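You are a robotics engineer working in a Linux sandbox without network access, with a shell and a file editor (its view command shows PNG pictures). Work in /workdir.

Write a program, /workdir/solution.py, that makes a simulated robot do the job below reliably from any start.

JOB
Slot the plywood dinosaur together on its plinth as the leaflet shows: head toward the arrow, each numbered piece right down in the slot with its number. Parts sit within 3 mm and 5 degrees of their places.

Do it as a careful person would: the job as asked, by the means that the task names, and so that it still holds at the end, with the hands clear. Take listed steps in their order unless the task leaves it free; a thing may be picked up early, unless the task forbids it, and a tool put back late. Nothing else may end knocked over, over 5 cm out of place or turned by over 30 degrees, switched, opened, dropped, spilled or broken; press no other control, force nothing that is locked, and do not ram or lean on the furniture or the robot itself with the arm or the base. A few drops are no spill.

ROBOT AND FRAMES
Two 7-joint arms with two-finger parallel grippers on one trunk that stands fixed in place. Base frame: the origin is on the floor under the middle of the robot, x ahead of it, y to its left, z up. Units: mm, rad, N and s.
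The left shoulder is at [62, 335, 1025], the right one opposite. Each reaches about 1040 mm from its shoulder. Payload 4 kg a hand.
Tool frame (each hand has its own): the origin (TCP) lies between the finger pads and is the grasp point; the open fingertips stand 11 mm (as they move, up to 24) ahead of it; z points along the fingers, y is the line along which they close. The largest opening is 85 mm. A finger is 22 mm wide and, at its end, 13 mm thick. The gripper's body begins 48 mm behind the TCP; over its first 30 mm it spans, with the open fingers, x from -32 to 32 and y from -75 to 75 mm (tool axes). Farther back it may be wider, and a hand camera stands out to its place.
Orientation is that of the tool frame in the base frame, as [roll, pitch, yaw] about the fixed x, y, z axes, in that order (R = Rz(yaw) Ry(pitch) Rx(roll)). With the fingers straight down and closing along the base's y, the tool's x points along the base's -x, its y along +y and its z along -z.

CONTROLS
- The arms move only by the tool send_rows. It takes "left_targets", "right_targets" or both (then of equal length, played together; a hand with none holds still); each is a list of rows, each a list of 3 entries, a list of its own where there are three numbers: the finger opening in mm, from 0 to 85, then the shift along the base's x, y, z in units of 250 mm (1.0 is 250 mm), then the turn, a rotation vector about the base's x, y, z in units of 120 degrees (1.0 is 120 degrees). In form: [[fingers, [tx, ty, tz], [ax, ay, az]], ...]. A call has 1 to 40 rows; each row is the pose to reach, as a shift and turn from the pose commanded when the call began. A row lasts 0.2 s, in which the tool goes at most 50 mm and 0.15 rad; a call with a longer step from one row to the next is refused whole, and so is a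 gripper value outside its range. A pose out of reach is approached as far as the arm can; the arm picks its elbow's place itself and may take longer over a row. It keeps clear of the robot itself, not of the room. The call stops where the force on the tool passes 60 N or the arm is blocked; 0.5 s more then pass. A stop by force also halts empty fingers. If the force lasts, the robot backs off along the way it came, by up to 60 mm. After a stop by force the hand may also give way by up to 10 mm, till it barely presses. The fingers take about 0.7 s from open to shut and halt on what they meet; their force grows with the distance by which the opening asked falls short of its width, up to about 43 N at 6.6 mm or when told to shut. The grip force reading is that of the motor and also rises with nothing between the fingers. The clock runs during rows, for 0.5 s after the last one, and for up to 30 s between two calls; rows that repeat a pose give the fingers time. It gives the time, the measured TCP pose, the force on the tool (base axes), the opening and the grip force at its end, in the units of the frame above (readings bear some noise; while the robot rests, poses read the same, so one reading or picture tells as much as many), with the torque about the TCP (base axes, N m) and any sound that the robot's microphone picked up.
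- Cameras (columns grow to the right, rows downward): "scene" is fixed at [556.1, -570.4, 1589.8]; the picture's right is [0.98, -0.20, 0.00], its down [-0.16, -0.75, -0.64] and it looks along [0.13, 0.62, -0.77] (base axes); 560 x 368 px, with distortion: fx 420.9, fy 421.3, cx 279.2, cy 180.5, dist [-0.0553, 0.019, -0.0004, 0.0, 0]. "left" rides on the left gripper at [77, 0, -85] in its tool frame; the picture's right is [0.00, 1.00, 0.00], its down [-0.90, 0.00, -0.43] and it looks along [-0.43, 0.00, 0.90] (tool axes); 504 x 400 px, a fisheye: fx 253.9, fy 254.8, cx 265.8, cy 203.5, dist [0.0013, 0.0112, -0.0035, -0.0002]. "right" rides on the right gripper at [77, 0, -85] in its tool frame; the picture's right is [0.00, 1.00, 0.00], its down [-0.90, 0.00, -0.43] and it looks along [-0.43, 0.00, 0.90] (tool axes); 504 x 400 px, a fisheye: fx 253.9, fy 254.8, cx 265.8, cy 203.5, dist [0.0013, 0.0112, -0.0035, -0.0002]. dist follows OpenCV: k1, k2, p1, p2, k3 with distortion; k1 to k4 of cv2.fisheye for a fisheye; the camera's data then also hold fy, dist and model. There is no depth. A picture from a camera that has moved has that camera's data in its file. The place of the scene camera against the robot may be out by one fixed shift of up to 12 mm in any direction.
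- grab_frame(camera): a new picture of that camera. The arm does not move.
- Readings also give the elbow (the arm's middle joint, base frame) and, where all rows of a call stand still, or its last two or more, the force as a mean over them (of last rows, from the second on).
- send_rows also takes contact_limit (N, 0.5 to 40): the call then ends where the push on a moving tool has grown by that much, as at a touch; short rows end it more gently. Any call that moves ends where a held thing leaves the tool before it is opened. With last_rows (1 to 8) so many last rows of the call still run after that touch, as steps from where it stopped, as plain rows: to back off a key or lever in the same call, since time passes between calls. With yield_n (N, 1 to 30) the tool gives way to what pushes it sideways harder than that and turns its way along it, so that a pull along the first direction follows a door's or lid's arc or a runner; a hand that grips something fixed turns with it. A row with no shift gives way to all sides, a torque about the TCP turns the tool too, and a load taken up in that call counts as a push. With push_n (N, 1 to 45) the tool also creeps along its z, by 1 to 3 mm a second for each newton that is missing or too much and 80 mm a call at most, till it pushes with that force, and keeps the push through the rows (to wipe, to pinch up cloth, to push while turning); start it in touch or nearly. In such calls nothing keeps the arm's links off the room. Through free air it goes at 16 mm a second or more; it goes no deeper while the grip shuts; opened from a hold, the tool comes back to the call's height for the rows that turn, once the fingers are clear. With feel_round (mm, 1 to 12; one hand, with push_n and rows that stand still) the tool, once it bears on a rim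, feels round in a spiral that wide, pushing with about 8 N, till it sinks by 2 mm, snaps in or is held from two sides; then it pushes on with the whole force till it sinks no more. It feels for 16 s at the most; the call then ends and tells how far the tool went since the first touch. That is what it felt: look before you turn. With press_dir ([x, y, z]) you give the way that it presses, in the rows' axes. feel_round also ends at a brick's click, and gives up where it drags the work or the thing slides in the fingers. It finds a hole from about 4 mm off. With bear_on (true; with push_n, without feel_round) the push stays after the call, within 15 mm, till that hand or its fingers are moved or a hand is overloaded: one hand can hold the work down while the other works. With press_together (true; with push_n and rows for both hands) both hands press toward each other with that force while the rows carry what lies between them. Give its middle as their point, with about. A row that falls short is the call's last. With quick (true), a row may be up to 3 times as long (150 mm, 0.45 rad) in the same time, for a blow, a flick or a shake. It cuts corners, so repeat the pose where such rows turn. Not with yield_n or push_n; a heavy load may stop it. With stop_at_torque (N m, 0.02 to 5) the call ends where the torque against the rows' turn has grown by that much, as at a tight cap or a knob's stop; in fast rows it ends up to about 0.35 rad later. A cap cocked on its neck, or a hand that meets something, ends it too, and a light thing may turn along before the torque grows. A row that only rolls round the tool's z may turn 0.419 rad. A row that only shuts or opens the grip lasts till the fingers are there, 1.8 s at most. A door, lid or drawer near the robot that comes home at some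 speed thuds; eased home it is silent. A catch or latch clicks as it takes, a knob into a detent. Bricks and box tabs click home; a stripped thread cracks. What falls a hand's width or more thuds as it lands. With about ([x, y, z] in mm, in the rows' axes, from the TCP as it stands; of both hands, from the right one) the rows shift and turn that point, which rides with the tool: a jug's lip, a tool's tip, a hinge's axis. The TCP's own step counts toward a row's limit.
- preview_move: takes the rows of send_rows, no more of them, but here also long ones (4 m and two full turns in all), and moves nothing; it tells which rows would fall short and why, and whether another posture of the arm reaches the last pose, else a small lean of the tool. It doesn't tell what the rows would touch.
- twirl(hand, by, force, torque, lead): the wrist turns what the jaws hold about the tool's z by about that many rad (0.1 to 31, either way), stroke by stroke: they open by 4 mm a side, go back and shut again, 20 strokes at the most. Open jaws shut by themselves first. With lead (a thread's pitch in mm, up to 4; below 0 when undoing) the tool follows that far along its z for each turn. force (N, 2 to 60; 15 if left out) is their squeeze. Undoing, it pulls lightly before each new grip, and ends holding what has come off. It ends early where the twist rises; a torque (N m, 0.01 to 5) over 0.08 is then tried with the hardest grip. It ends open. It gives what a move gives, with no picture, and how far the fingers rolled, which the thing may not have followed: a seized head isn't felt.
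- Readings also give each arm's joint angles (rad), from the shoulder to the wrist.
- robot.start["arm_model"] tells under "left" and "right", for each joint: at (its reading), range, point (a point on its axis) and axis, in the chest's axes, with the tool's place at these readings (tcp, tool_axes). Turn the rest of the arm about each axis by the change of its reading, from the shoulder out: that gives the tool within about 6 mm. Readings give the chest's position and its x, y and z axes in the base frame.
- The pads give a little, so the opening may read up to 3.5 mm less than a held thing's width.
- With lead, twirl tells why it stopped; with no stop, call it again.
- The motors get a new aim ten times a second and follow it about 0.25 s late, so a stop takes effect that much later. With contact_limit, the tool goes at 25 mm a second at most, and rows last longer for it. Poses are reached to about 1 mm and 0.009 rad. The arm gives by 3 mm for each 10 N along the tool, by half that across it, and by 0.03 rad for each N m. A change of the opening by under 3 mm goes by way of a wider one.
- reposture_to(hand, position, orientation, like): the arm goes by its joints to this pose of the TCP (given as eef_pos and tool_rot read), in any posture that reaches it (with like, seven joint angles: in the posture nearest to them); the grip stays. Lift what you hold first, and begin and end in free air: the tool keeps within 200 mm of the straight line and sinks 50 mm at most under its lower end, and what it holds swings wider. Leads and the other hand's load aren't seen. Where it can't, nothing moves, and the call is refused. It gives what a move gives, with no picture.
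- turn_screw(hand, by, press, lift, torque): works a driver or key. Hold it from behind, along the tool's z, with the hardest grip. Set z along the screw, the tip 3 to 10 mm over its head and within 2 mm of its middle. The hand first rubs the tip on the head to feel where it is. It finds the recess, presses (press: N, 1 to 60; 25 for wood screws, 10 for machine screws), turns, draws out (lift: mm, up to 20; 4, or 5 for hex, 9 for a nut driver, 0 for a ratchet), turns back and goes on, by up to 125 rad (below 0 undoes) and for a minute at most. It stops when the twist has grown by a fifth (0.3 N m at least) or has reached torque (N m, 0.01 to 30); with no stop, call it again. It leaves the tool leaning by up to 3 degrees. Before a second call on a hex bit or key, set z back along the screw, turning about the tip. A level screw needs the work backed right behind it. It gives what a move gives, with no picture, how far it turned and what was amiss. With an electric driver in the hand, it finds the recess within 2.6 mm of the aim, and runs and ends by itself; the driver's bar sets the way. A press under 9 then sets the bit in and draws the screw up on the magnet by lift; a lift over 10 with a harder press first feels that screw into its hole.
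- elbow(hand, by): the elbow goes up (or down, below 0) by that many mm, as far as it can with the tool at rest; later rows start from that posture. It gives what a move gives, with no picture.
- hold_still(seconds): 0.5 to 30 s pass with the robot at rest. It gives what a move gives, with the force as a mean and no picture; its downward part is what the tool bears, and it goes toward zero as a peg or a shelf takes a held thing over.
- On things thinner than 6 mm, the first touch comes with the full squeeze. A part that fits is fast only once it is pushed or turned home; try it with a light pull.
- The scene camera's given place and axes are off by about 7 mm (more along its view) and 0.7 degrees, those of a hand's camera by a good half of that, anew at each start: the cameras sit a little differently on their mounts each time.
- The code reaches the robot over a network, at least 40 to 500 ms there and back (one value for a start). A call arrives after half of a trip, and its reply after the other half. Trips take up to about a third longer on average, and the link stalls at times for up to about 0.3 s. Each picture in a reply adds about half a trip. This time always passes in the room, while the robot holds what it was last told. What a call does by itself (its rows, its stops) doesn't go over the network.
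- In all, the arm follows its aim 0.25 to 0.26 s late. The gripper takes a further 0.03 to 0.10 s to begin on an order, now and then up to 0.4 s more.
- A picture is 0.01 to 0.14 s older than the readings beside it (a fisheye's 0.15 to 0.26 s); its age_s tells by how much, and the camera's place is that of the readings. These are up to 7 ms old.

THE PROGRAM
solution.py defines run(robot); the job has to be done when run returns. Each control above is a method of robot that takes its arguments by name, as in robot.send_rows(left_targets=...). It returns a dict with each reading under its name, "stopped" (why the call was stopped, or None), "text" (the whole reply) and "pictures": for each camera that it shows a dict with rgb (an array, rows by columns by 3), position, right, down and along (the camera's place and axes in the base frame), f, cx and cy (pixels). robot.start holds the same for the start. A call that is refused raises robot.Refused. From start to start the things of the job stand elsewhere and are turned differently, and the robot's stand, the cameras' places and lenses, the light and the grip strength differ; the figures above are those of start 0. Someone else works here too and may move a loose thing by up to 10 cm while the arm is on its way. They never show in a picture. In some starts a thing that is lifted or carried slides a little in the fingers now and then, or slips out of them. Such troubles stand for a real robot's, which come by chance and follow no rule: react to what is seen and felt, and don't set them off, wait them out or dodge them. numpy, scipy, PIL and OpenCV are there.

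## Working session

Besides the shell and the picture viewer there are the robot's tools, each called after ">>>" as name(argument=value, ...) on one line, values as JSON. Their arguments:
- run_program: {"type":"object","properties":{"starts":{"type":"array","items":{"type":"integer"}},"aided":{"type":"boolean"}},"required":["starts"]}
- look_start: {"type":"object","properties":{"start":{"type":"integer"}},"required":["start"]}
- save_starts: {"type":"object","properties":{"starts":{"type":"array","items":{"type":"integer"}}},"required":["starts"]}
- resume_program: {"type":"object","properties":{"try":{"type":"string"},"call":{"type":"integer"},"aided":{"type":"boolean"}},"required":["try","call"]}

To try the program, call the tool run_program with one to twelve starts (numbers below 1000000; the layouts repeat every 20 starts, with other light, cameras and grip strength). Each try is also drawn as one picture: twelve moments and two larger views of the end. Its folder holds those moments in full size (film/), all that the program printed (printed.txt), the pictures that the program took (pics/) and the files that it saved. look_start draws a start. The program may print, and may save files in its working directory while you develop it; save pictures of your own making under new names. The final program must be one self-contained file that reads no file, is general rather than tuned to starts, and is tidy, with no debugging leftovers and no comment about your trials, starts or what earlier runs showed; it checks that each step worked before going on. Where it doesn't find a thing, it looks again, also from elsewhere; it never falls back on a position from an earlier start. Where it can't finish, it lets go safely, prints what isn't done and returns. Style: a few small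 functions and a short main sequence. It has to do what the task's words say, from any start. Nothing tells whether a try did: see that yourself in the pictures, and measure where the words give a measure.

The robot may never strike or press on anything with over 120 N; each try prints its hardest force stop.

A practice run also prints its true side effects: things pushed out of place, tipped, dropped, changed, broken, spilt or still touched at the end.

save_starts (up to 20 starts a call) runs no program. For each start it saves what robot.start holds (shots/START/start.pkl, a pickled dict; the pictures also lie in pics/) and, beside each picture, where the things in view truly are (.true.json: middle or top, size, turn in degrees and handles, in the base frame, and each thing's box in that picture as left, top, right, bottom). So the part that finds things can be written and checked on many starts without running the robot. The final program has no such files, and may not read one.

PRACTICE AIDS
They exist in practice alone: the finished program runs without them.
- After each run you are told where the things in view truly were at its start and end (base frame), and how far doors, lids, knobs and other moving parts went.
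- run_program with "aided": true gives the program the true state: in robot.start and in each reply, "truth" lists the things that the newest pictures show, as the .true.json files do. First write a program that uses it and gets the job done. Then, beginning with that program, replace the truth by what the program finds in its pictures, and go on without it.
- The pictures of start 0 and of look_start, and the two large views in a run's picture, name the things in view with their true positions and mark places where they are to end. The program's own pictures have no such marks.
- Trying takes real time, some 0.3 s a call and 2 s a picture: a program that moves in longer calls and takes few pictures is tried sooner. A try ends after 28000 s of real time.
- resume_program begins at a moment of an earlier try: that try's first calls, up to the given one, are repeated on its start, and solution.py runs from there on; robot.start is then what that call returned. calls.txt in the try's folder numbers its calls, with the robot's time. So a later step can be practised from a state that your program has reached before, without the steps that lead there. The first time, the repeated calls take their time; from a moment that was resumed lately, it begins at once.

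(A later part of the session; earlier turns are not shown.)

>>> run_program(starts=[62,44,53,0], aided=true)

```text
start 62: the program ran to its end; ended at 758 s after 334 calls; force stops 0; side effects: none; picture: runs/045_start62/film.png
truly, at the start (base frame, mm): model plinth middle [706.0, -144.0, 749.0], turned 62.0 degrees; fore leg piece middle [755.0, 229.0, 790.0], turned -90.0 degrees; hind leg piece middle [755.0, 117.0, 790.0], turned -90.0 degrees; dinosaur spine middle [643.0, 225.0, 772.0], turned -90.0 degrees; horn piece middle [699.0, 196.0, 779.0], turned -90.0 degrees; neck frill middle [755.0, 343.0, 780.0], turned -90.0 degrees; shoulder rib middle [587.0, 109.0, 776.0], turned -90.0 degrees; chest rib middle [699.0, 347.0, 781.0], turned -90.0 degrees; belly rib middle [699.0, 111.0, 785.0], turned -90.0 degrees; flank rib middle [587.0, 347.0, 778.0], turned -90.0 degrees; loin rib middle [587.0, 255.0, 773.0], turned -90.0 degrees; large tail bone middle [699.0, 257.0, 769.0], turned -90.0 degrees; small tail bone middle [587.0, 183.0, 767.0], turned -90.0 degrees; green plug middle [562.0, 516.0, 746.0], turned 180.0 degrees; blue plug middle [605.0, 538.0, 746.0], turned 180.0 degrees; planet gear middle [596.0, -380.0, 747.0], turned -90.0 degrees
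truly, at the end (base frame, mm): model plinth middle [624.0, -59.0, 749.0], turned -135.0 degrees; fore leg piece middle [668.0, -14.0, 789.0], turned -45.0 degrees; hind leg piece middle [580.0, -104.0, 789.0], turned -45.0 degrees; dinosaur spine middle [623.0, -59.0, 824.0], turned -135.0 degrees; horn piece middle [699.0, 196.0, 779.0], turned -90.0 degrees; neck frill middle [761.0, 343.0, 780.0], turned -90.0 degrees; shoulder rib middle [582.0, 109.0, 776.0], turned -90.0 degrees; chest rib middle [726.0, 361.0, 772.0], turned -89.0 degrees; belly rib middle [699.0, 111.0, 785.0], turned -90.0 degrees; flank rib middle [582.0, 348.0, 778.0], turned -90.0 degrees; loin rib middle [587.0, 255.0, 773.0], turned -90.0 degrees; large tail bone middle [699.0, 257.0, 769.0], turned -90.0 degrees; small tail bone middle [588.0, 182.0, 767.0], turned -90.0 degrees; planet gear middle [596.0, -380.0, 747.0], turned -90.0 degrees; plywood dinosaur leaflet middle [969.0, 12.0, 873.0], turned -96.0 degrees; planet gear middle [681.0, -385.0, 747.0], turned -83.0 degrees
[]

start 44: the program ran to its end; ended at 928 s after 436 calls; force stops 0; side effects: none; picture: runs/045_start44/film.png
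truly, at the start (base frame, mm): model plinth middle [733.0, -311.0, 749.0], turned -168.0 degrees; fore leg piece middle [755.0, 79.0, 790.0], turned -90.0 degrees; hind leg piece middle [755.0, -33.0, 790.0], turned -90.0 degrees; dinosaur spine middle [643.0, 75.0, 772.0], turned -90.0 degrees; horn piece middle [699.0, 46.0, 779.0], turned -90.0 degrees; neck frill middle [755.0, 193.0, 780.0], turned -90.0 degrees; shoulder rib middle [587.0, -41.0, 776.0], turned -90.0 degrees; chest rib middle [699.0, 197.0, 781.0], turned -90.0 degrees; belly rib middle [699.0, -39.0, 785.0], turned -90.0 degrees; flank rib middle [587.0, 197.0, 778.0], turned -90.0 degrees; loin rib middle [587.0, 105.0, 773.0], turned -90.0 degrees; large tail bone middle [699.0, 107.0, 769.0], turned -90.0 degrees; small tail bone middle [587.0, 33.0, 767.0], turned -90.0 degrees; planet gear middle [596.0, -530.0, 747.0], turned -90.0 degrees; green plug middle [562.0, 366.0, 746.0], turned 180.0 degrees; planet gear middle [681.0, -535.0, 747.0], turned -83.0 degrees
truly, at the end (base frame, mm): model plinth middle [625.0, -208.0, 749.0], turned -134.0 degrees; fore leg piece middle [668.0, -162.0, 789.0], turned -44.0 degrees; hind leg piece middle [581.0, -253.0, 789.0], turned -44.0 degrees; dinosaur spine middle [665.0, 57.0, 758.0], turned -96.0 degrees; horn piece middle [699.0, 46.0, 779.0], turned -90.0 degrees; neck frill middle [755.0, 193.0, 780.0], turned -90.0 degrees; shoulder rib middle [587.0, -41.0, 776.0], turned -90.0 degrees; chest rib middle [702.0, 206.0, 786.0], turned -84.0 degrees; belly rib middle [699.0, -39.0, 785.0], turned -90.0 degrees; flank rib middle [582.0, 197.0, 778.0], turned -90.0 degrees; loin rib middle [583.0, 105.0, 774.0], turned -90.0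 degrees; large tail bone middle [703.0, 100.0, 769.0], turned -90.0 degrees; small tail bone middle [584.0, 33.0, 767.0], turned -90.0 degrees; green plug middle [562.0, 366.0, 746.0], turned 180.0 degrees; blue plug middle [605.0, 388.0, 746.0], turned 180.0 degrees; red plug middle [648.0, 402.0, 746.0], turned 180.0 degrees

start 53: the program ran to its end; ended at 716 s after 342 calls; force stops 0; side effects: none; picture: runs/045_start53/film.png
truly, at the start (base frame, mm): model plinth middle [627.0, -223.0, 749.0], turned 73.0 degrees; fore leg piece middle [755.0, 129.0, 790.0], turned -90.0 degrees; hind leg piece middle [755.0, 17.0, 790.0], turned -90.0 degrees; dinosaur spine middle [643.0, 125.0, 772.0], turned -90.0 degrees; horn piece middle [699.0, 96.0, 779.0], turned -90.0 degrees; neck frill middle [755.0, 243.0, 780.0], turned -90.0 degrees; shoulder rib middle [587.0, 9.0, 776.0], turned -90.0 degrees; chest rib middle [699.0, 247.0, 781.0], turned -90.0 degrees; belly rib middle [699.0, 11.0, 785.0], turned -90.0 degrees; flank rib middle [587.0, 247.0, 778.0], turned -90.0 degrees; loin rib middle [587.0, 155.0, 773.0], turned -90.0 degrees; large tail bone middle [699.0, 157.0, 769.0], turned -90.0 degrees; small tail bone middle [587.0, 83.0, 767.0], turned -90.0 degrees; green plug middle [562.0, 416.0, 746.0], turned 180.0 degrees; blue plug middle [605.0, 438.0, 746.0], turned 180.0 degrees; yellow plug middle [691.0, 406.0, 746.0], turned 180.0 degrees
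truly, at the end (base frame, mm): model plinth middle [619.0, -158.0, 749.0], turned -135.0 degrees; fore leg piece middle [663.0, -113.0, 789.0], turned -45.0 degrees; hind leg piece middle [574.0, -202.0, 789.0], turned -45.0 degrees; dinosaur spine middle [-56.0, 190.0, 49.0], turned -18.0 degrees; horn piece middle [699.0, 96.0, 779.0], turned -90.0 degrees; neck frill middle [755.0, 243.0, 780.0], turned -90.0 degrees; shoulder rib middle [587.0, 9.0, 776.0], turned -90.0 degrees; chest rib middle [699.0, 247.0, 781.0], turned -90.0 degrees; belly rib middle [699.0, 11.0, 785.0], turned -90.0 degrees; flank rib middle [587.0, 247.0, 778.0], turned -90.0 degrees; loin rib middle [587.0, 155.0, 773.0], turned -90.0 degrees; large tail bone middle [699.0, 157.0, 769.0], turned -90.0 degrees; small tail bone middle [587.0, 83.0, 767.0], turned -90.0 degrees; green plug middle [562.0, 416.0, 746.0], turned 180.0 degrees; yellow plug middle [691.0, 406.0, 746.0], turned 180.0 degrees; planet gear middle [596.0, -480.0, 747.0], turned -90.0 degrees
ABORT

start 0: the program ran to its end; ended at 421 s after 232 calls; force stops 0; side effects: none; picture: runs/045_start0/film.png
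truly, at the start (base frame, mm): model plinth middle [697.0, -93.0, 749.0], turned 154.0 degrees; fore leg piece middle [755.0, 179.0, 790.0], turned -90.0 degrees; hind leg piece middle [755.0, 67.0, 790.0], turned -90.0 degrees; dinosaur spine middle [643.0, 175.0, 772.0], turned -90.0 degrees; horn piece middle [699.0, 146.0, 779.0], turned -90.0 degrees; neck frill middle [755.0, 293.0, 780.0], turned -90.0 degrees; shoulder rib middle [587.0, 59.0, 776.0], turned -90.0 degrees; chest rib middle [699.0, 297.0, 781.0], turned -90.0 degrees; belly rib middle [699.0, 61.0, 785.0], turned -90.0 degrees; flank rib middle [587.0, 297.0, 778.0], turned -90.0 degrees; loin rib middle [587.0, 205.0, 773.0], turned -90.0 degrees; large tail bone middle [699.0, 207.0, 769.0], turned -90.0 degrees; small tail bone middle [587.0, 133.0, 767.0], turned -90.0 degrees; green plug middle [562.0, 466.0, 746.0], turned 180.0 degrees; blue plug middle [605.0, 488.0, 746.0], turned 180.0 degrees; red plug middle [648.0, 502.0, 746.0], turned 180.0 degrees
truly, at the end (base frame, mm): model plinth middle [622.0, -114.0, 749.0], turned -137.0 degrees; fore leg piece middle [667.0, -71.0, 789.0], turned -47.0 degrees; hind leg piece middle [576.0, -157.0, 789.0], turned -47.0 degrees; dinosaur spine middle [621.0, -115.0, 824.0], turned -137.0 degrees; horn piece middle [699.0, 146.0, 779.0], turned -90.0 degrees; neck frill middle [755.0, 293.0, 780.0], turned -90.0 degrees; shoulder rib middle [587.0, 59.0, 776.0], turned -90.0 degrees; chest rib middle [699.0, 297.0, 781.0], turned -90.0 degrees; belly rib middle [699.0, 61.0, 785.0], turned -90.0 degrees; flank rib middle [587.0, 297.0, 778.0], turned -90.0 degrees; loin rib middle [587.0, 205.0, 773.0], turned -90.0 degrees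; large tail bone middle [699.0, 207.0, 769.0], turned -90.0 degrees; small tail bone middle [587.0, 133.0, 767.0], turned -90.0 degrees; planet gear middle [596.0, -430.0, 747.0], turned -90.0 degrees; plywood dinosaur leaflet middle [966.0, -156.0, 873.0], turned -79.0 degrees; planet gear middle [681.0, -435.0, 747.0], turned -83.0 degrees
[]
```

```bash
cd /workdir && for d in 045_start62 045_start44 045_start53 045_start0; do echo == $d; sed -n '/DROP/,$p' runs/$d/dev.txt | grep -vE "survey|step|guess|tumble|plinth" | cut -c1-170 | head -34; done
```

```text
== 045_start62
235 DROP spine 0.03 [643.3 214.2 810.7] False
239 TROUBLE '')
250 spine
253   stands 0.08 [640.86 221.22 745.92] 0.01 ('true', [636.0, 225.0, 758.0], 90)
257 rack [671. 224. 755.] 0.0
275   stands 0.08 [641.6  221.19 745.55] -0.18 ('true', [636.0, 225.0, 758.0], 90)
288   FOUND? 0.91 [635.8  225.28 757.86] [-0.   -0.04 -1.  ] ('true', [636.0, 225.0, 758.0], 90)
288   pinch left 40.41 [ 0.04 -0.01 -1.  ] [0. 0. 1.] [-83.26  20.19   1.5 ] 0
294   pinched 40.7 [-0.91 -0.4  -1.15] [-0.2, 0.4, 2.0]
304   pinch meeting [542.    48.74 954.86] ('true', [543.0, 48.0, 954.0], 53)
306   picked spine 6.3 [-0.27 -0.71  0.42] [ 0. 20.  0.]
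307   pinch forces [1.8, 0.3, -0.2] [0.0, 0.0, -0.1] 6.3 40.7
310   pinch handed 6.3 [1.8, 0.3, -0.2]
320   sight [0.51 0.68 0.64] 0.65 off [ 1.   -0.98  0.04] [-0.12 -0.15  0.05] model [-0.61  1.08 -0.15]
323   sight [0.51 0.68 0.65] 0.62 off [-0.12 -0.04  0.07] [-0.09 -0.11  0.03] model [-0.2   0.06 -0.12]
333   sight [0.55 0.74 0.63] 0.7 off [0.15 0.4  0.13] [ 0.01 -0.01  0.08] model [ 0.5   0.41 -0.16]
333   check [-0.22  0.53  0.51] [ 0.01 -0.08  0.05]
== 045_start44
191 DROP spine 0.01 [641.8  68.6 810.8] False
195 TROUBLE '')
203 spine
206   stands 0.08 [643.01 102.67 746.05] -0.17 ('true', [623.0, 74.0, 758.0], 90)
210 rack [672.  72. 755.] 0.0
228   stands 0.08 [641.52  85.52 745.48] -0.18 ('true', [623.0, 74.0, 758.0], 90)
241   FOUND? 0.84 [622.54  73.76 759.96] [-0.   -0.12 -0.99] ('true', [623.0, 74.0, 758.0], 90)
241   pinch left 40.59 [ 0.12 -0.01 -0.99] [0. 0. 1.] [-73.37  20.2    1.52] 0
248   pinched 0.3 [ 0.62 -0.92 -3.89] [-1.2, 0.4, 5.9]
250   pinch handed 0.0 [-0.7, -0.5, -0.4]
250 TROUBLE 'the fingers missed the spine')
259 spine
262   stands 0.14 [643.88  93.57 746.23] -0.16 ('true', [639.0, 68.0, 758.0], 90)
266 rack [672.  72. 755.] 0.0
284   stands 0.15 [644.29  93.96 746.32] -0.16 ('true', [639.0, 68.0, 758.0], 90)
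297   FOUND? 0.8 [638.97  67.81 759.7 ] [-0.01 -0.1  -1.  ] ('true', [639.0, 68.0, 758.0], 90)
297   pinch left 45.78 [ 0.01 -0.25 -0.97] [0.25 0.03 0.97] [-44.95  22.76   2.19] 0
303   pinched 0.3 [ 1.52 -1.05 -7.34] [-3.0, 2.2, 12.6]
305   pinch handed 0.0 [0.6, 0.0, 0.6]
305 TROUBLE 'the fingers missed the spine')
314 spine
317   stands 0.11 [642.9   57.69 745.88] -0.18 ('true', [668.0, 58.0, 758.0], 90)
321 rack [671.  72. 755.] 0.0
339   stands 0.14 [642.25  99.3  745.82] -0.18 ('true', [668.0, 58.0, 758.0], 90)
352   FOUND? 0.73 [668.19  57.57 759.85] [-0.01 -0.08 -1.  ] ('true', [668.0, 58.0, 758.0], 90)
352   pinch left 39.37 [-0.04 -0.21 -0.98] [0.22 0.11 0.97] [-99.4   25.94  -0.65] 0
358   pinched 13.5 [ 3.86  7.89 -7.  ] [-22.7, 8.7, 16.0]
360   pinch handed 0.0 [0.7, 0.8, 0.9]
360 TROUBLE 'the fingers missed the spine')
369 spine
372   stands 0.13 [642.14  94.18 745.93] -0.17 ('true', [668.0, 52.0, 758.0], 90)
376 rack [671.  72. 755.] 0.0
394   stands 0.13 [641.86  94.36 745.72] -0.17 ('true', [668.0, 52.0, 758.0], 90)
407   FOUND? 0.7 [667.57  51.72 759.8 ] [-0.01 -0.09 -1.  ] ('true', [668.0, 52.0, 758.0], 90)
== 045_start53
242 DROP spine 0.01 [643.4 118.  809.4] False
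243    ! right hand out of reach, approached as far as the arm can: row 2 (row 2: joint 4 at its end (1 is at the shoulder); short by 4.0 mm and 0.035 rad)
245    ! right hand out of reach, approached as far as the arm can: row 2 (row 2: joint 4 at its end (1 is at the shoulder); short by 20.0 mm and 0.0 rad)
246 TROUBLE '')
254 spine
257   stands 0.08 [641.32 133.15 745.62] -0.19 ('true', [621.0, 131.0, 758.0], 90)
261 rack [671. 124. 755.] 0.0
279   stands 0.07 [641.33 133.8  745.55] -0.2 ('true', [621.0, 131.0, 758.0], 90)
292   FOUND? 0.91 [620.62 130.93 757.92] [-0.01 -0.07 -1.  ] ('true', [621.0, 131.0, 758.0], 90)
292   pinch left 44.02 [ 0.07  0.01 -1.  ] [0. 0. 1.] [-61.02  20.87   1.99] 0
298   pinched 44.9 [ 0.14 -0.45 -1.35] [-1.4, 0.7, 3.3]
302    ! heard: thud, thud
302    STOP stopped in row 2 (left hand): the held thing left the tool; the commanded pose is now the measured one
303   pinch handed 0.0 [-0.1, 0.9, 0.6]
304    ! heard: thud
306    STOP stopped in row 13 (left hand): the force on the tool changed by as much as was asked; the commanded pose now l
306   pinch tip [641. 114. 755.] [641.8 113.5 778.3] [ 0.34  0.   -0.94] 0.0
308 TROUBLE 'the left hand was stopped on its way')
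316 spine
319   stands 0.06 [641.23 146.57 745.46] -0.19 ('true', [-56.0, 190.0, 49.0], 90)
323 rack [671. 124. 755.] 0.0
341   stands 0.05 [641.1  145.31 745.46] -0.19 ('true', [-56.0, 190.0, 49.0], 90)
342 FAILED gone ('true', [-56.0, 190.0, 49.0], 90)
== 045_start0
191 DROP spine 0.02 [643.4 166.6 811.7] False
192    ! right hand out of reach, approached as far as the arm can: row 2 (row 2: joint 4 at its end (1 is at the shoulder); short by 10.0 mm and 0.105 rad)
193    ! right hand out of reach, approached as far as the arm can: row 1 (row 1: joint 4 at its end (1 is at the shoulder); short by 10.0 mm and 0.105 rad)
194    ! right hand out of reach, approached as far as the arm can: row 1 (row 1: joint 4 at its end (1 is at the shoulder); short by 11.0 mm and 0.105 rad)
195    ! right hand out of reach, approached as far as the arm can: row 1 (row 1: joint 4 at its end (1 is at the shoulder); short by 13.0 mm and 0.087 rad)
196    ! right hand out of reach, approached as far as the arm can: row 1 (row 1: joint 4 at its end (1 is at the shoulder); short by 11.0 mm and 0.087 rad)
197    ! right hand out of reach, approached as far as the arm can: row 1 (row 1: joint 4 at its end (1 is at the shoulder); short by 12.0 mm and 0.087 rad)
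198    ! right hand out of reach, approached as far as the arm can: row 1 (row 1: joint 4 at its end (1 is at the shoulder); short by 13.0 mm and 0.087 rad)
199    ! right hand out of reach, approached as far as the arm can: row 1 (row 1: joint 4 at its end (1 is at the shoulder); short by 13.0 mm and 0.087 rad)
199 TROUBLE "the right hand didn't get to its place")
207 spine
215   sight [0.52 0.72 0.63] 0.36 off [ 1.14 -8.3  -0.01] [-0.08  0.12  1.4 ] model [ 1.1  -0.45  0.08]
218   sight [0.52 0.71 0.65] 0.63 off [ 0.6  -2.78  0.07] [-0.12  0.16  2.4 ] model [0.   0.38 0.15]
231   sight [0.6  0.71 0.61] 0.71 off [0.35 0.55 0.2 ] [-0.26  0.13 -0.18] model [0.19 0.11 0.11]
231   check [0.02 0.34 0.29] [-0.24  0.21 -0.07]
```

```bash
cd /workdir && cp -r src old/src_handover && cp old/src_v11/*.py src/ && cp old/final_v11.py solution.py && cmp solution.py runs/044_start240/solution.py && echo identical && grep -cE "LOG|DEV|TRUE|SNAP|truth|open\(|pickle" solution.py; wc -l solution.py
```

```text
identical
0
1219 solution.py
```

>>> run_program(starts=[250,251,252,253])

```text
start 250: the program ran to its end; ended at 1018 s after 560 calls; force stops 0; side effects: none; picture: runs/046_start250/film.png
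truly, at the start (base frame, mm): model plinth middle [680.0, -227.0, 749.0], turned -33.0 degrees; fore leg piece middle [755.0, 129.0, 790.0], turned -90.0 degrees; hind leg piece middle [755.0, 17.0, 790.0], turned -90.0 degrees; dinosaur spine middle [643.0, 125.0, 772.0], turned -90.0 degrees; horn piece middle [699.0, 96.0, 779.0], turned -90.0 degrees; neck frill middle [755.0, 243.0, 780.0], turned -90.0 degrees; shoulder rib middle [587.0, 9.0, 776.0], turned -90.0 degrees; chest rib middle [699.0, 247.0, 781.0], turned -90.0 degrees; belly rib middle [699.0, 11.0, 785.0], turned -90.0 degrees; flank rib middle [587.0, 247.0, 778.0], turned -90.0 degrees; loin rib middle [587.0, 155.0, 773.0], turned -90.0 degrees; large tail bone middle [699.0, 157.0, 769.0], turned -90.0 degrees; small tail bone middle [587.0, 83.0, 767.0], turned -90.0 degrees; green plug middle [562.0, 416.0, 746.0], turned 180.0 degrees; blue plug middle [605.0, 438.0, 746.0], turned 180.0 degrees; yellow plug middle [691.0, 406.0, 746.0], turned 180.0 degrees
truly, at the end (base frame, mm): model plinth middle [621.0, -163.0, 749.0], turned -131.0 degrees; fore leg piece middle [662.0, -116.0, 789.0], turned -41.0 degrees; hind leg piece middle [579.0, -211.0, 789.0], turned -41.0 degrees; dinosaur spine middle [620.0, -164.0, 824.0], turned -131.0 degrees; horn piece middle [692.0, -81.0, 846.0], turned -41.0 degrees; neck frill middle [678.0, -98.0, 842.0], turned -40.0 degrees; shoulder rib middle [648.0, -132.0, 830.0], turned -41.0 degrees; chest rib middle [635.0, -147.0, 828.0], turned -41.0 degrees; belly rib middle [621.0, -163.0, 826.0], turned -41.0 degrees; flank rib middle [607.0, -179.0, 831.0], turned -41.0 degrees; loin rib middle [593.0, -195.0, 833.0], turned -41.0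 degrees; large tail bone middle [564.0, -229.0, 826.0], turned -41.0 degrees; small tail bone middle [549.0, -246.0, 821.0], turned -41.0 degrees; green plug middle [562.0, 416.0, 746.0], turned 180.0 degrees; blue plug middle [605.0, 438.0, 746.0], turned 180.0 degrees; planet gear middle [596.0, -480.0, 747.0], turned -90.0 degrees
The dinosaur is complete.

start 251: the program ran to its end; ended at 816 s after 500 calls; force stops 0; side effects: none; picture: runs/046_start251/film.png
truly, at the start (base frame, mm): model plinth middle [674.0, -292.0, 749.0], turned -145.0 degrees; fore leg piece middle [755.0, 129.0, 790.0], turned -90.0 degrees; hind leg piece middle [755.0, 17.0, 790.0], turned -90.0 degrees; dinosaur spine middle [643.0, 125.0, 772.0], turned -90.0 degrees; horn piece middle [699.0, 96.0, 779.0], turned -90.0 degrees; neck frill middle [755.0, 243.0, 780.0], turned -90.0 degrees; shoulder rib middle [587.0, 9.0, 776.0], turned -90.0 degrees; chest rib middle [699.0, 247.0, 781.0], turned -90.0 degrees; belly rib middle [699.0, 11.0, 785.0], turned -90.0 degrees; flank rib middle [587.0, 247.0, 778.0], turned -90.0 degrees; loin rib middle [587.0, 155.0, 773.0], turned -90.0 degrees; large tail bone middle [699.0, 157.0, 769.0], turned -90.0 degrees; small tail bone middle [587.0, 83.0, 767.0], turned -90.0 degrees; planet gear middle [596.0, -480.0, 747.0], turned -90.0 degrees; green plug middle [562.0, 416.0, 746.0], turned 180.0 degrees; planet gear middle [681.0, -485.0, 747.0], turned -83.0 degrees
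truly, at the end (base frame, mm): model plinth middle [619.0, -165.0, 749.0], turned -135.0 degrees; fore leg piece middle [663.0, -120.0, 789.0], turned -45.0 degrees; hind leg piece middle [575.0, -210.0, 789.0], turned -45.0 degrees; dinosaur spine middle [618.0, -166.0, 824.0], turned -135.0 degrees; horn piece middle [695.0, -87.0, 846.0], turned -44.0 degrees; neck frill middle [680.0, -103.0, 842.0], turned -43.0 degrees; shoulder rib middle [649.0, -135.0, 830.0], turned -44.0 degrees; chest rib middle [634.0, -150.0, 828.0], turned -45.0 degrees; belly rib middle [619.0, -165.0, 826.0], turned -45.0 degrees; flank rib middle [604.0, -180.0, 831.0], turned -46.0 degrees; loin rib middle [590.0, -195.0, 833.0], turned -45.0 degrees; large tail bone middle [558.0, -227.0, 826.0], turned -45.0 degrees; small tail bone middle [543.0, -243.0, 821.0], turned -44.0 degrees; planet gear middle [596.0, -480.0, 747.0], turned -90.0 degrees; planet gear middle [681.0, -485.0, 747.0], turned -83.0 degrees; ring gear middle [611.0, -600.0, 747.0], turned -90.0 degrees
The dinosaur is complete.

start 252: the program ran to its end; ended at 1123 s after 621 calls; force stops 0; side effects: none; picture: runs/046_start252/film.png
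truly, at the start (base frame, mm): model plinth middle [656.0, -92.0, 749.0], turned 50.0 degrees; fore leg piece middle [755.0, 229.0, 790.0], turned -90.0 degrees; hind leg piece middle [755.0, 117.0, 790.0], turned -90.0 degrees; dinosaur spine middle [643.0, 225.0, 772.0], turned -90.0 degrees; horn piece middle [699.0, 196.0, 779.0], turned -90.0 degrees; neck frill middle [755.0, 343.0, 780.0], turned -90.0 degrees; shoulder rib middle [587.0, 109.0, 776.0], turned -90.0 degrees; chest rib middle [699.0, 347.0, 781.0], turned -90.0 degrees; belly rib middle [699.0, 111.0, 785.0], turned -90.0 degrees; flank rib middle [587.0, 347.0, 778.0], turned -90.0 degrees; loin rib middle [587.0, 255.0, 773.0], turned -90.0 degrees; large tail bone middle [699.0, 257.0, 769.0], turned -90.0 degrees; small tail bone middle [587.0, 183.0, 767.0], turned -90.0 degrees; green plug middle [562.0, 516.0, 746.0], turned 180.0 degrees; blue plug middle [605.0, 538.0, 746.0], turned 180.0 degrees; red plug middle [648.0, 552.0, 746.0], turned 180.0 degrees
truly, at the end (base frame, mm): model plinth middle [623.0, -62.0, 749.0], turned -135.0 degrees; fore leg piece middle [668.0, -17.0, 789.0], turned -45.0 degrees; hind leg piece middle [579.0, -106.0, 789.0], turned -45.0 degrees; dinosaur spine middle [623.0, -62.0, 824.0], turned -135.0 degrees; horn piece middle [701.0, 15.0, 846.0], turned -45.0 degrees; neck frill middle [685.0, 0.0, 842.0], turned -45.0 degrees; shoulder rib middle [653.0, -32.0, 830.0], turned -45.0 degrees; chest rib middle [638.0, -47.0, 828.0], turned -45.0 degrees; belly rib middle [623.0, -62.0, 826.0], turned -45.0 degrees; flank rib middle [608.0, -77.0, 831.0], turned -45.0 degrees; loin rib middle [593.0, -91.0, 833.0], turned -45.0 degrees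; large tail bone middle [561.0, -123.0, 826.0], turned -46.0 degrees; small tail bone middle [546.0, -139.0, 821.0], turned -47.0 degrees; planet gear middle [596.0, -380.0, 747.0], turned -90.0 degrees; green plug middle [562.0, 516.0, 746.0], turned 180.0 degrees; ring gear middle [611.0, -500.0, 747.0], turned -90.0 degrees
The dinosaur is complete.

start 253: the program ran to its end; ended at 959 s after 540 calls; force stops 0; side effects: none; picture: runs/046_start253/film.png
truly, at the start (base frame, mm): model plinth middle [627.0, -223.0, 749.0], turned 73.0 degrees; fore leg piece middle [755.0, 129.0, 790.0], turned -90.0 degrees; hind leg piece middle [755.0, 17.0, 790.0], turned -90.0 degrees; dinosaur spine middle [643.0, 125.0, 772.0], turned -90.0 degrees; horn piece middle [699.0, 96.0, 779.0], turned -90.0 degrees; neck frill middle [755.0, 243.0, 780.0], turned -90.0 degrees; shoulder rib middle [587.0, 9.0, 776.0], turned -90.0 degrees; chest rib middle [699.0, 247.0, 781.0], turned -90.0 degrees; belly rib middle [699.0, 11.0, 785.0], turned -90.0 degrees; flank rib middle [587.0, 247.0, 778.0], turned -90.0 degrees; loin rib middle [587.0, 155.0, 773.0], turned -90.0 degrees; large tail bone middle [699.0, 157.0, 769.0], turned -90.0 degrees; small tail bone middle [587.0, 83.0, 767.0], turned -90.0 degrees; green plug middle [562.0, 416.0, 746.0], turned 180.0 degrees; blue plug middle [605.0, 438.0, 746.0], turned 180.0 degrees; yellow plug middle [691.0, 406.0, 746.0], turned 180.0 degrees
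truly, at the end (base frame, mm): model plinth middle [618.0, -160.0, 749.0], turned -135.0 degrees; fore leg piece middle [663.0, -116.0, 789.0], turned -45.0 degrees; hind leg piece middle [574.0, -205.0, 789.0], turned -45.0 degrees; dinosaur spine middle [618.0, -161.0, 824.0], turned -135.0 degrees; horn piece middle [695.0, -83.0, 846.0], turned -45.0 degrees; neck frill middle [680.0, -99.0, 842.0], turned -45.0 degrees; shoulder rib middle [648.0, -130.0, 830.0], turned -45.0 degrees; chest rib middle [633.0, -146.0, 828.0], turned -45.0 degrees; belly rib middle [619.0, -160.0, 826.0], turned -45.0 degrees; flank rib middle [604.0, -175.0, 831.0], turned -45.0 degrees; loin rib middle [589.0, -190.0, 833.0], turned -44.0 degrees; large tail bone middle [557.0, -222.0, 826.0], turned -45.0 degrees; small tail bone middle [542.0, -238.0, 821.0], turned -45.0 degrees; planet gear middle [596.0, -480.0, 747.0], turned -90.0 degrees; planet gear middle [681.0, -485.0, 747.0], turned -83.0 degrees; ring gear middle [611.0, -600.0, 747.0], turned -90.0 degrees
The dinosaur is complete.
```

```bash
cd /workdir && cmp solution.py runs/046_start253/solution.py && cmp solution.py old/final_v11.py && echo "solution.py is the tried version" && python - <<'E'
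import numpy as np
X=[-63,63,1,-109,-87,-42,-21,0,21,42,87,109]
R={240:((626,-106,-136),[(671,-62,-46),(581,-150,-46),(626,-107,-136),(704,-30,-46),(689,-45,-46),(656,-77,-46),(641,-91,134),(626,-106,-46),(611,-121,-46),(596,-135,-46),(564,-167,-46),(548,-182,-46)]),
241:((623,-213,-127),[(661,-163,-37),(585,-263,-37),(622,-214,-127),(688,-126,-38),(675,-143,-37),(648,-179,-37),(635,-196,-37),(623,-213,-37),(610,-230,-37),(598,-246,-37),(571,-283,-37),(557,-300,-37)]),
243:((618,-164,-131),[(659,-116,-41),(577,-212,-41),(617,-165,-131),(689,-81,-40),(675,-98,-40),(645,-132,-41),(632,-148,-41),(618,-164,-41),(604,-180,-41),(591,-196,-41),(561,-230,-41),(547,-247,-40)]),
244:((625,-208,-134),[(669,-163,-44),(581,-253,-44),(624,-209,-134),(701,-130,-44),(686,-145,-44),(654,-178,-44),(640,-193,-44),(625,-208,-44),(610,-223,-44),(596,-238,-44),(564,-270,-44),(549,-286,-44)]),
245:((625,-154,-128),[(664,-104,-38),(586,-203,-38),(624,-154,-129),(693,-69,-39),(679,-86,-38),(651,-121,-39),(638,-137,-39),(625,-154,-39),(612,-170,-39),(599,-186,-39),(570,-222,-39),(557,-239,-39)]),
246:((621,-160,-131),[(663,-112,-41),(580,-208,-41),(621,-161,-131),(693,-78,-41),(679,-94,-41),(649,-128,-41),(635,-144,-41),(622,-160,-41),(608,-176,-42),(594,-192,-41),(565,-226,-41),(550,-242,-41)]),
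247:((619,-116,-128),[(658,-67,-38),(580,-166,-38),(618,-117,-128),(686,-31,-38),(673,-48,-38),(645,-83,-38),(632,-100,-38),(619,-116,-38),(606,-132,-39),(593,-149,-38),(565,-184,-39),(551,-202,-38)]),
248:((628,-63,-134),[(671,-18,-44),(584,-108,-44),(627,-64,-134),(703,15,-46),(688,0,-44),(657,-33,-44),(642,-48,-44),(627,-63,-44),(613,-78,-44),(598,-93,-44),(567,-125,-44),(552,-141,-44)]),
249:((626,-64,-136),[(671,-21,-46),(580,-108,-46),(625,-65,-136),(705,11,-47),(689,-4,-46),(656,-35,-46),(641,-50,-46),(626,-64,-46),(610,-79,-47),(595,-93,-46),(563,-124,-46),(547,-139,-47)]),
250:((621,-163,-131),[(662,-116,-41),(579,-211,-41),(620,-164,-131),(692,-81,-41),(678,-98,-40),(648,-132,-41),(635,-147,-41),(621,-163,-41),(607,-179,-41),(593,-195,-41),(564,-229,-41),(549,-246,-41)]),
251:((619,-165,-135),[(663,-120,-45),(575,-210,-45),(618,-166,-135),(695,-87,-44),(680,-103,-43),(649,-135,-44),(634,-150,-45),(619,-165,-45),(604,-180,-46),(590,-195,-45),(558,-227,-45),(543,-243,-44)]),
252:((623,-62,-135),[(668,-17,-45),(579,-106,-45),(623,-62,-135),(701,15,-45),(685,0,-45),(653,-32,-45),(638,-47,-45),(623,-62,-45),(608,-77,-45),(593,-91,-45),(561,-123,-46),(546,-139,-47)]),
253:((618,-160,-135),[(663,-116,-45),(574,-205,-45),(618,-161,-135),(695,-83,-45),(680,-99,-45),(648,-130,-45),(633,-146,-45),(619,-160,-45),(604,-175,-45),(589,-190,-44),(557,-222,-45),(542,-238,-45)])}
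for k,((x,y,h),P) in R.items():
    a=np.radians(h)
    d=[np.hypot(px-x-s*np.cos(a),py-y-s*np.sin(a)) for s,(px,py,_) in zip(X,P)]
    t=[abs((ph-h+45)%90-45) for _,_,ph in P]
    print(k,'worst mm %.1f'%max(d),'worst deg',max(t))
E
```

```text
solution.py is the tried version
240 worst mm 0.8 worst deg 0
241 worst mm 0.7 worst deg 1
243 worst mm 0.9 worst deg 1
244 worst mm 0.8 worst deg 0
245 worst mm 1.5 worst deg 1
246 worst mm 1.1 worst deg 1
247 worst mm 0.9 worst deg 1
248 worst mm 1.0 worst deg 2
249 worst mm 1.0 worst deg 1
250 worst mm 0.9 worst deg 1
251 worst mm 1.4 worst deg 2
252 worst mm 1.0 worst deg 2
253 worst mm 1.4 worst deg 1
```

View /workdir/runs/046_start253/film.png

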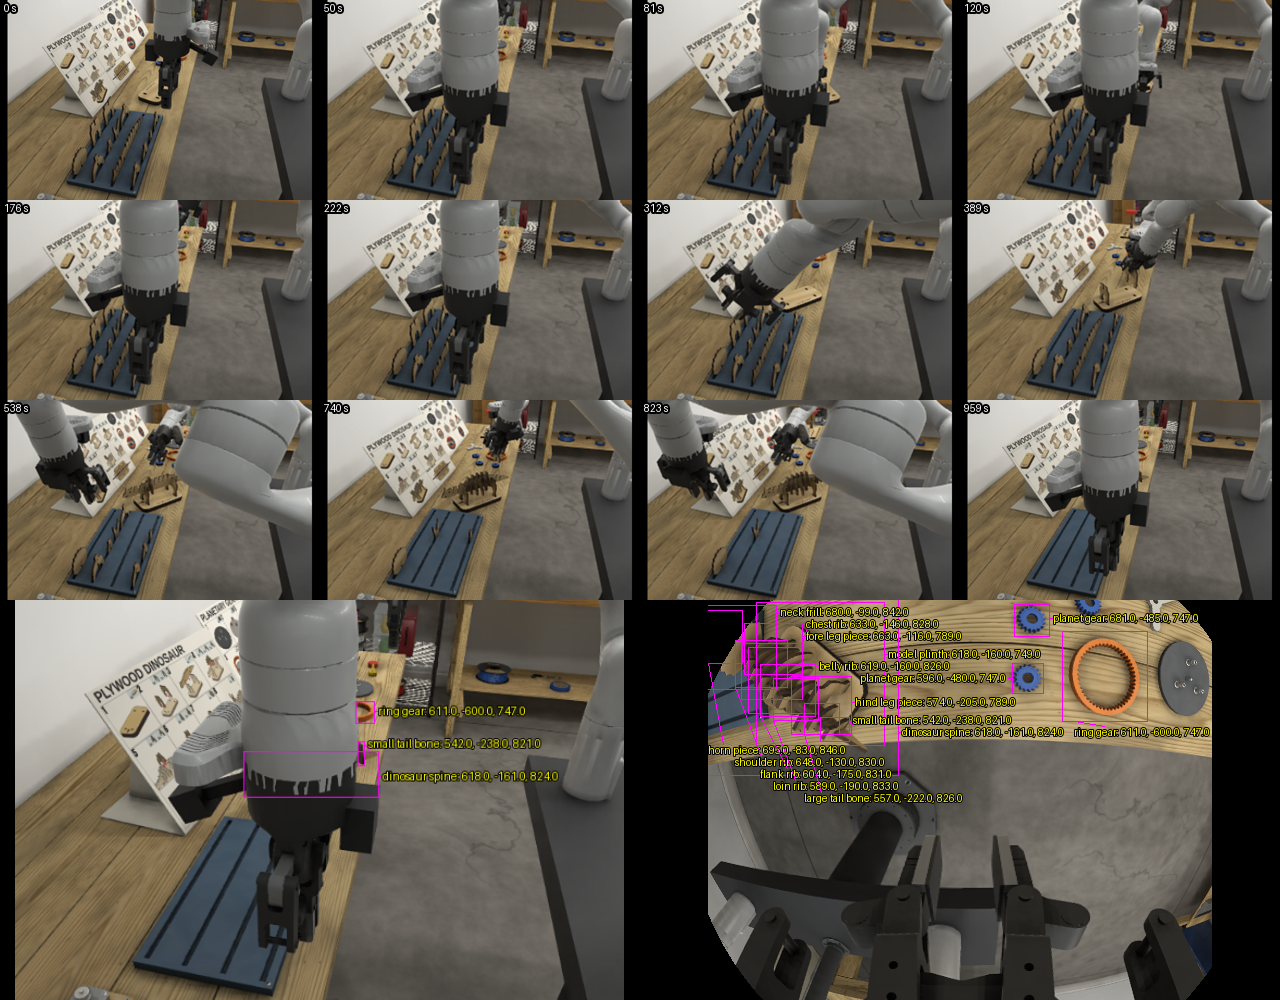

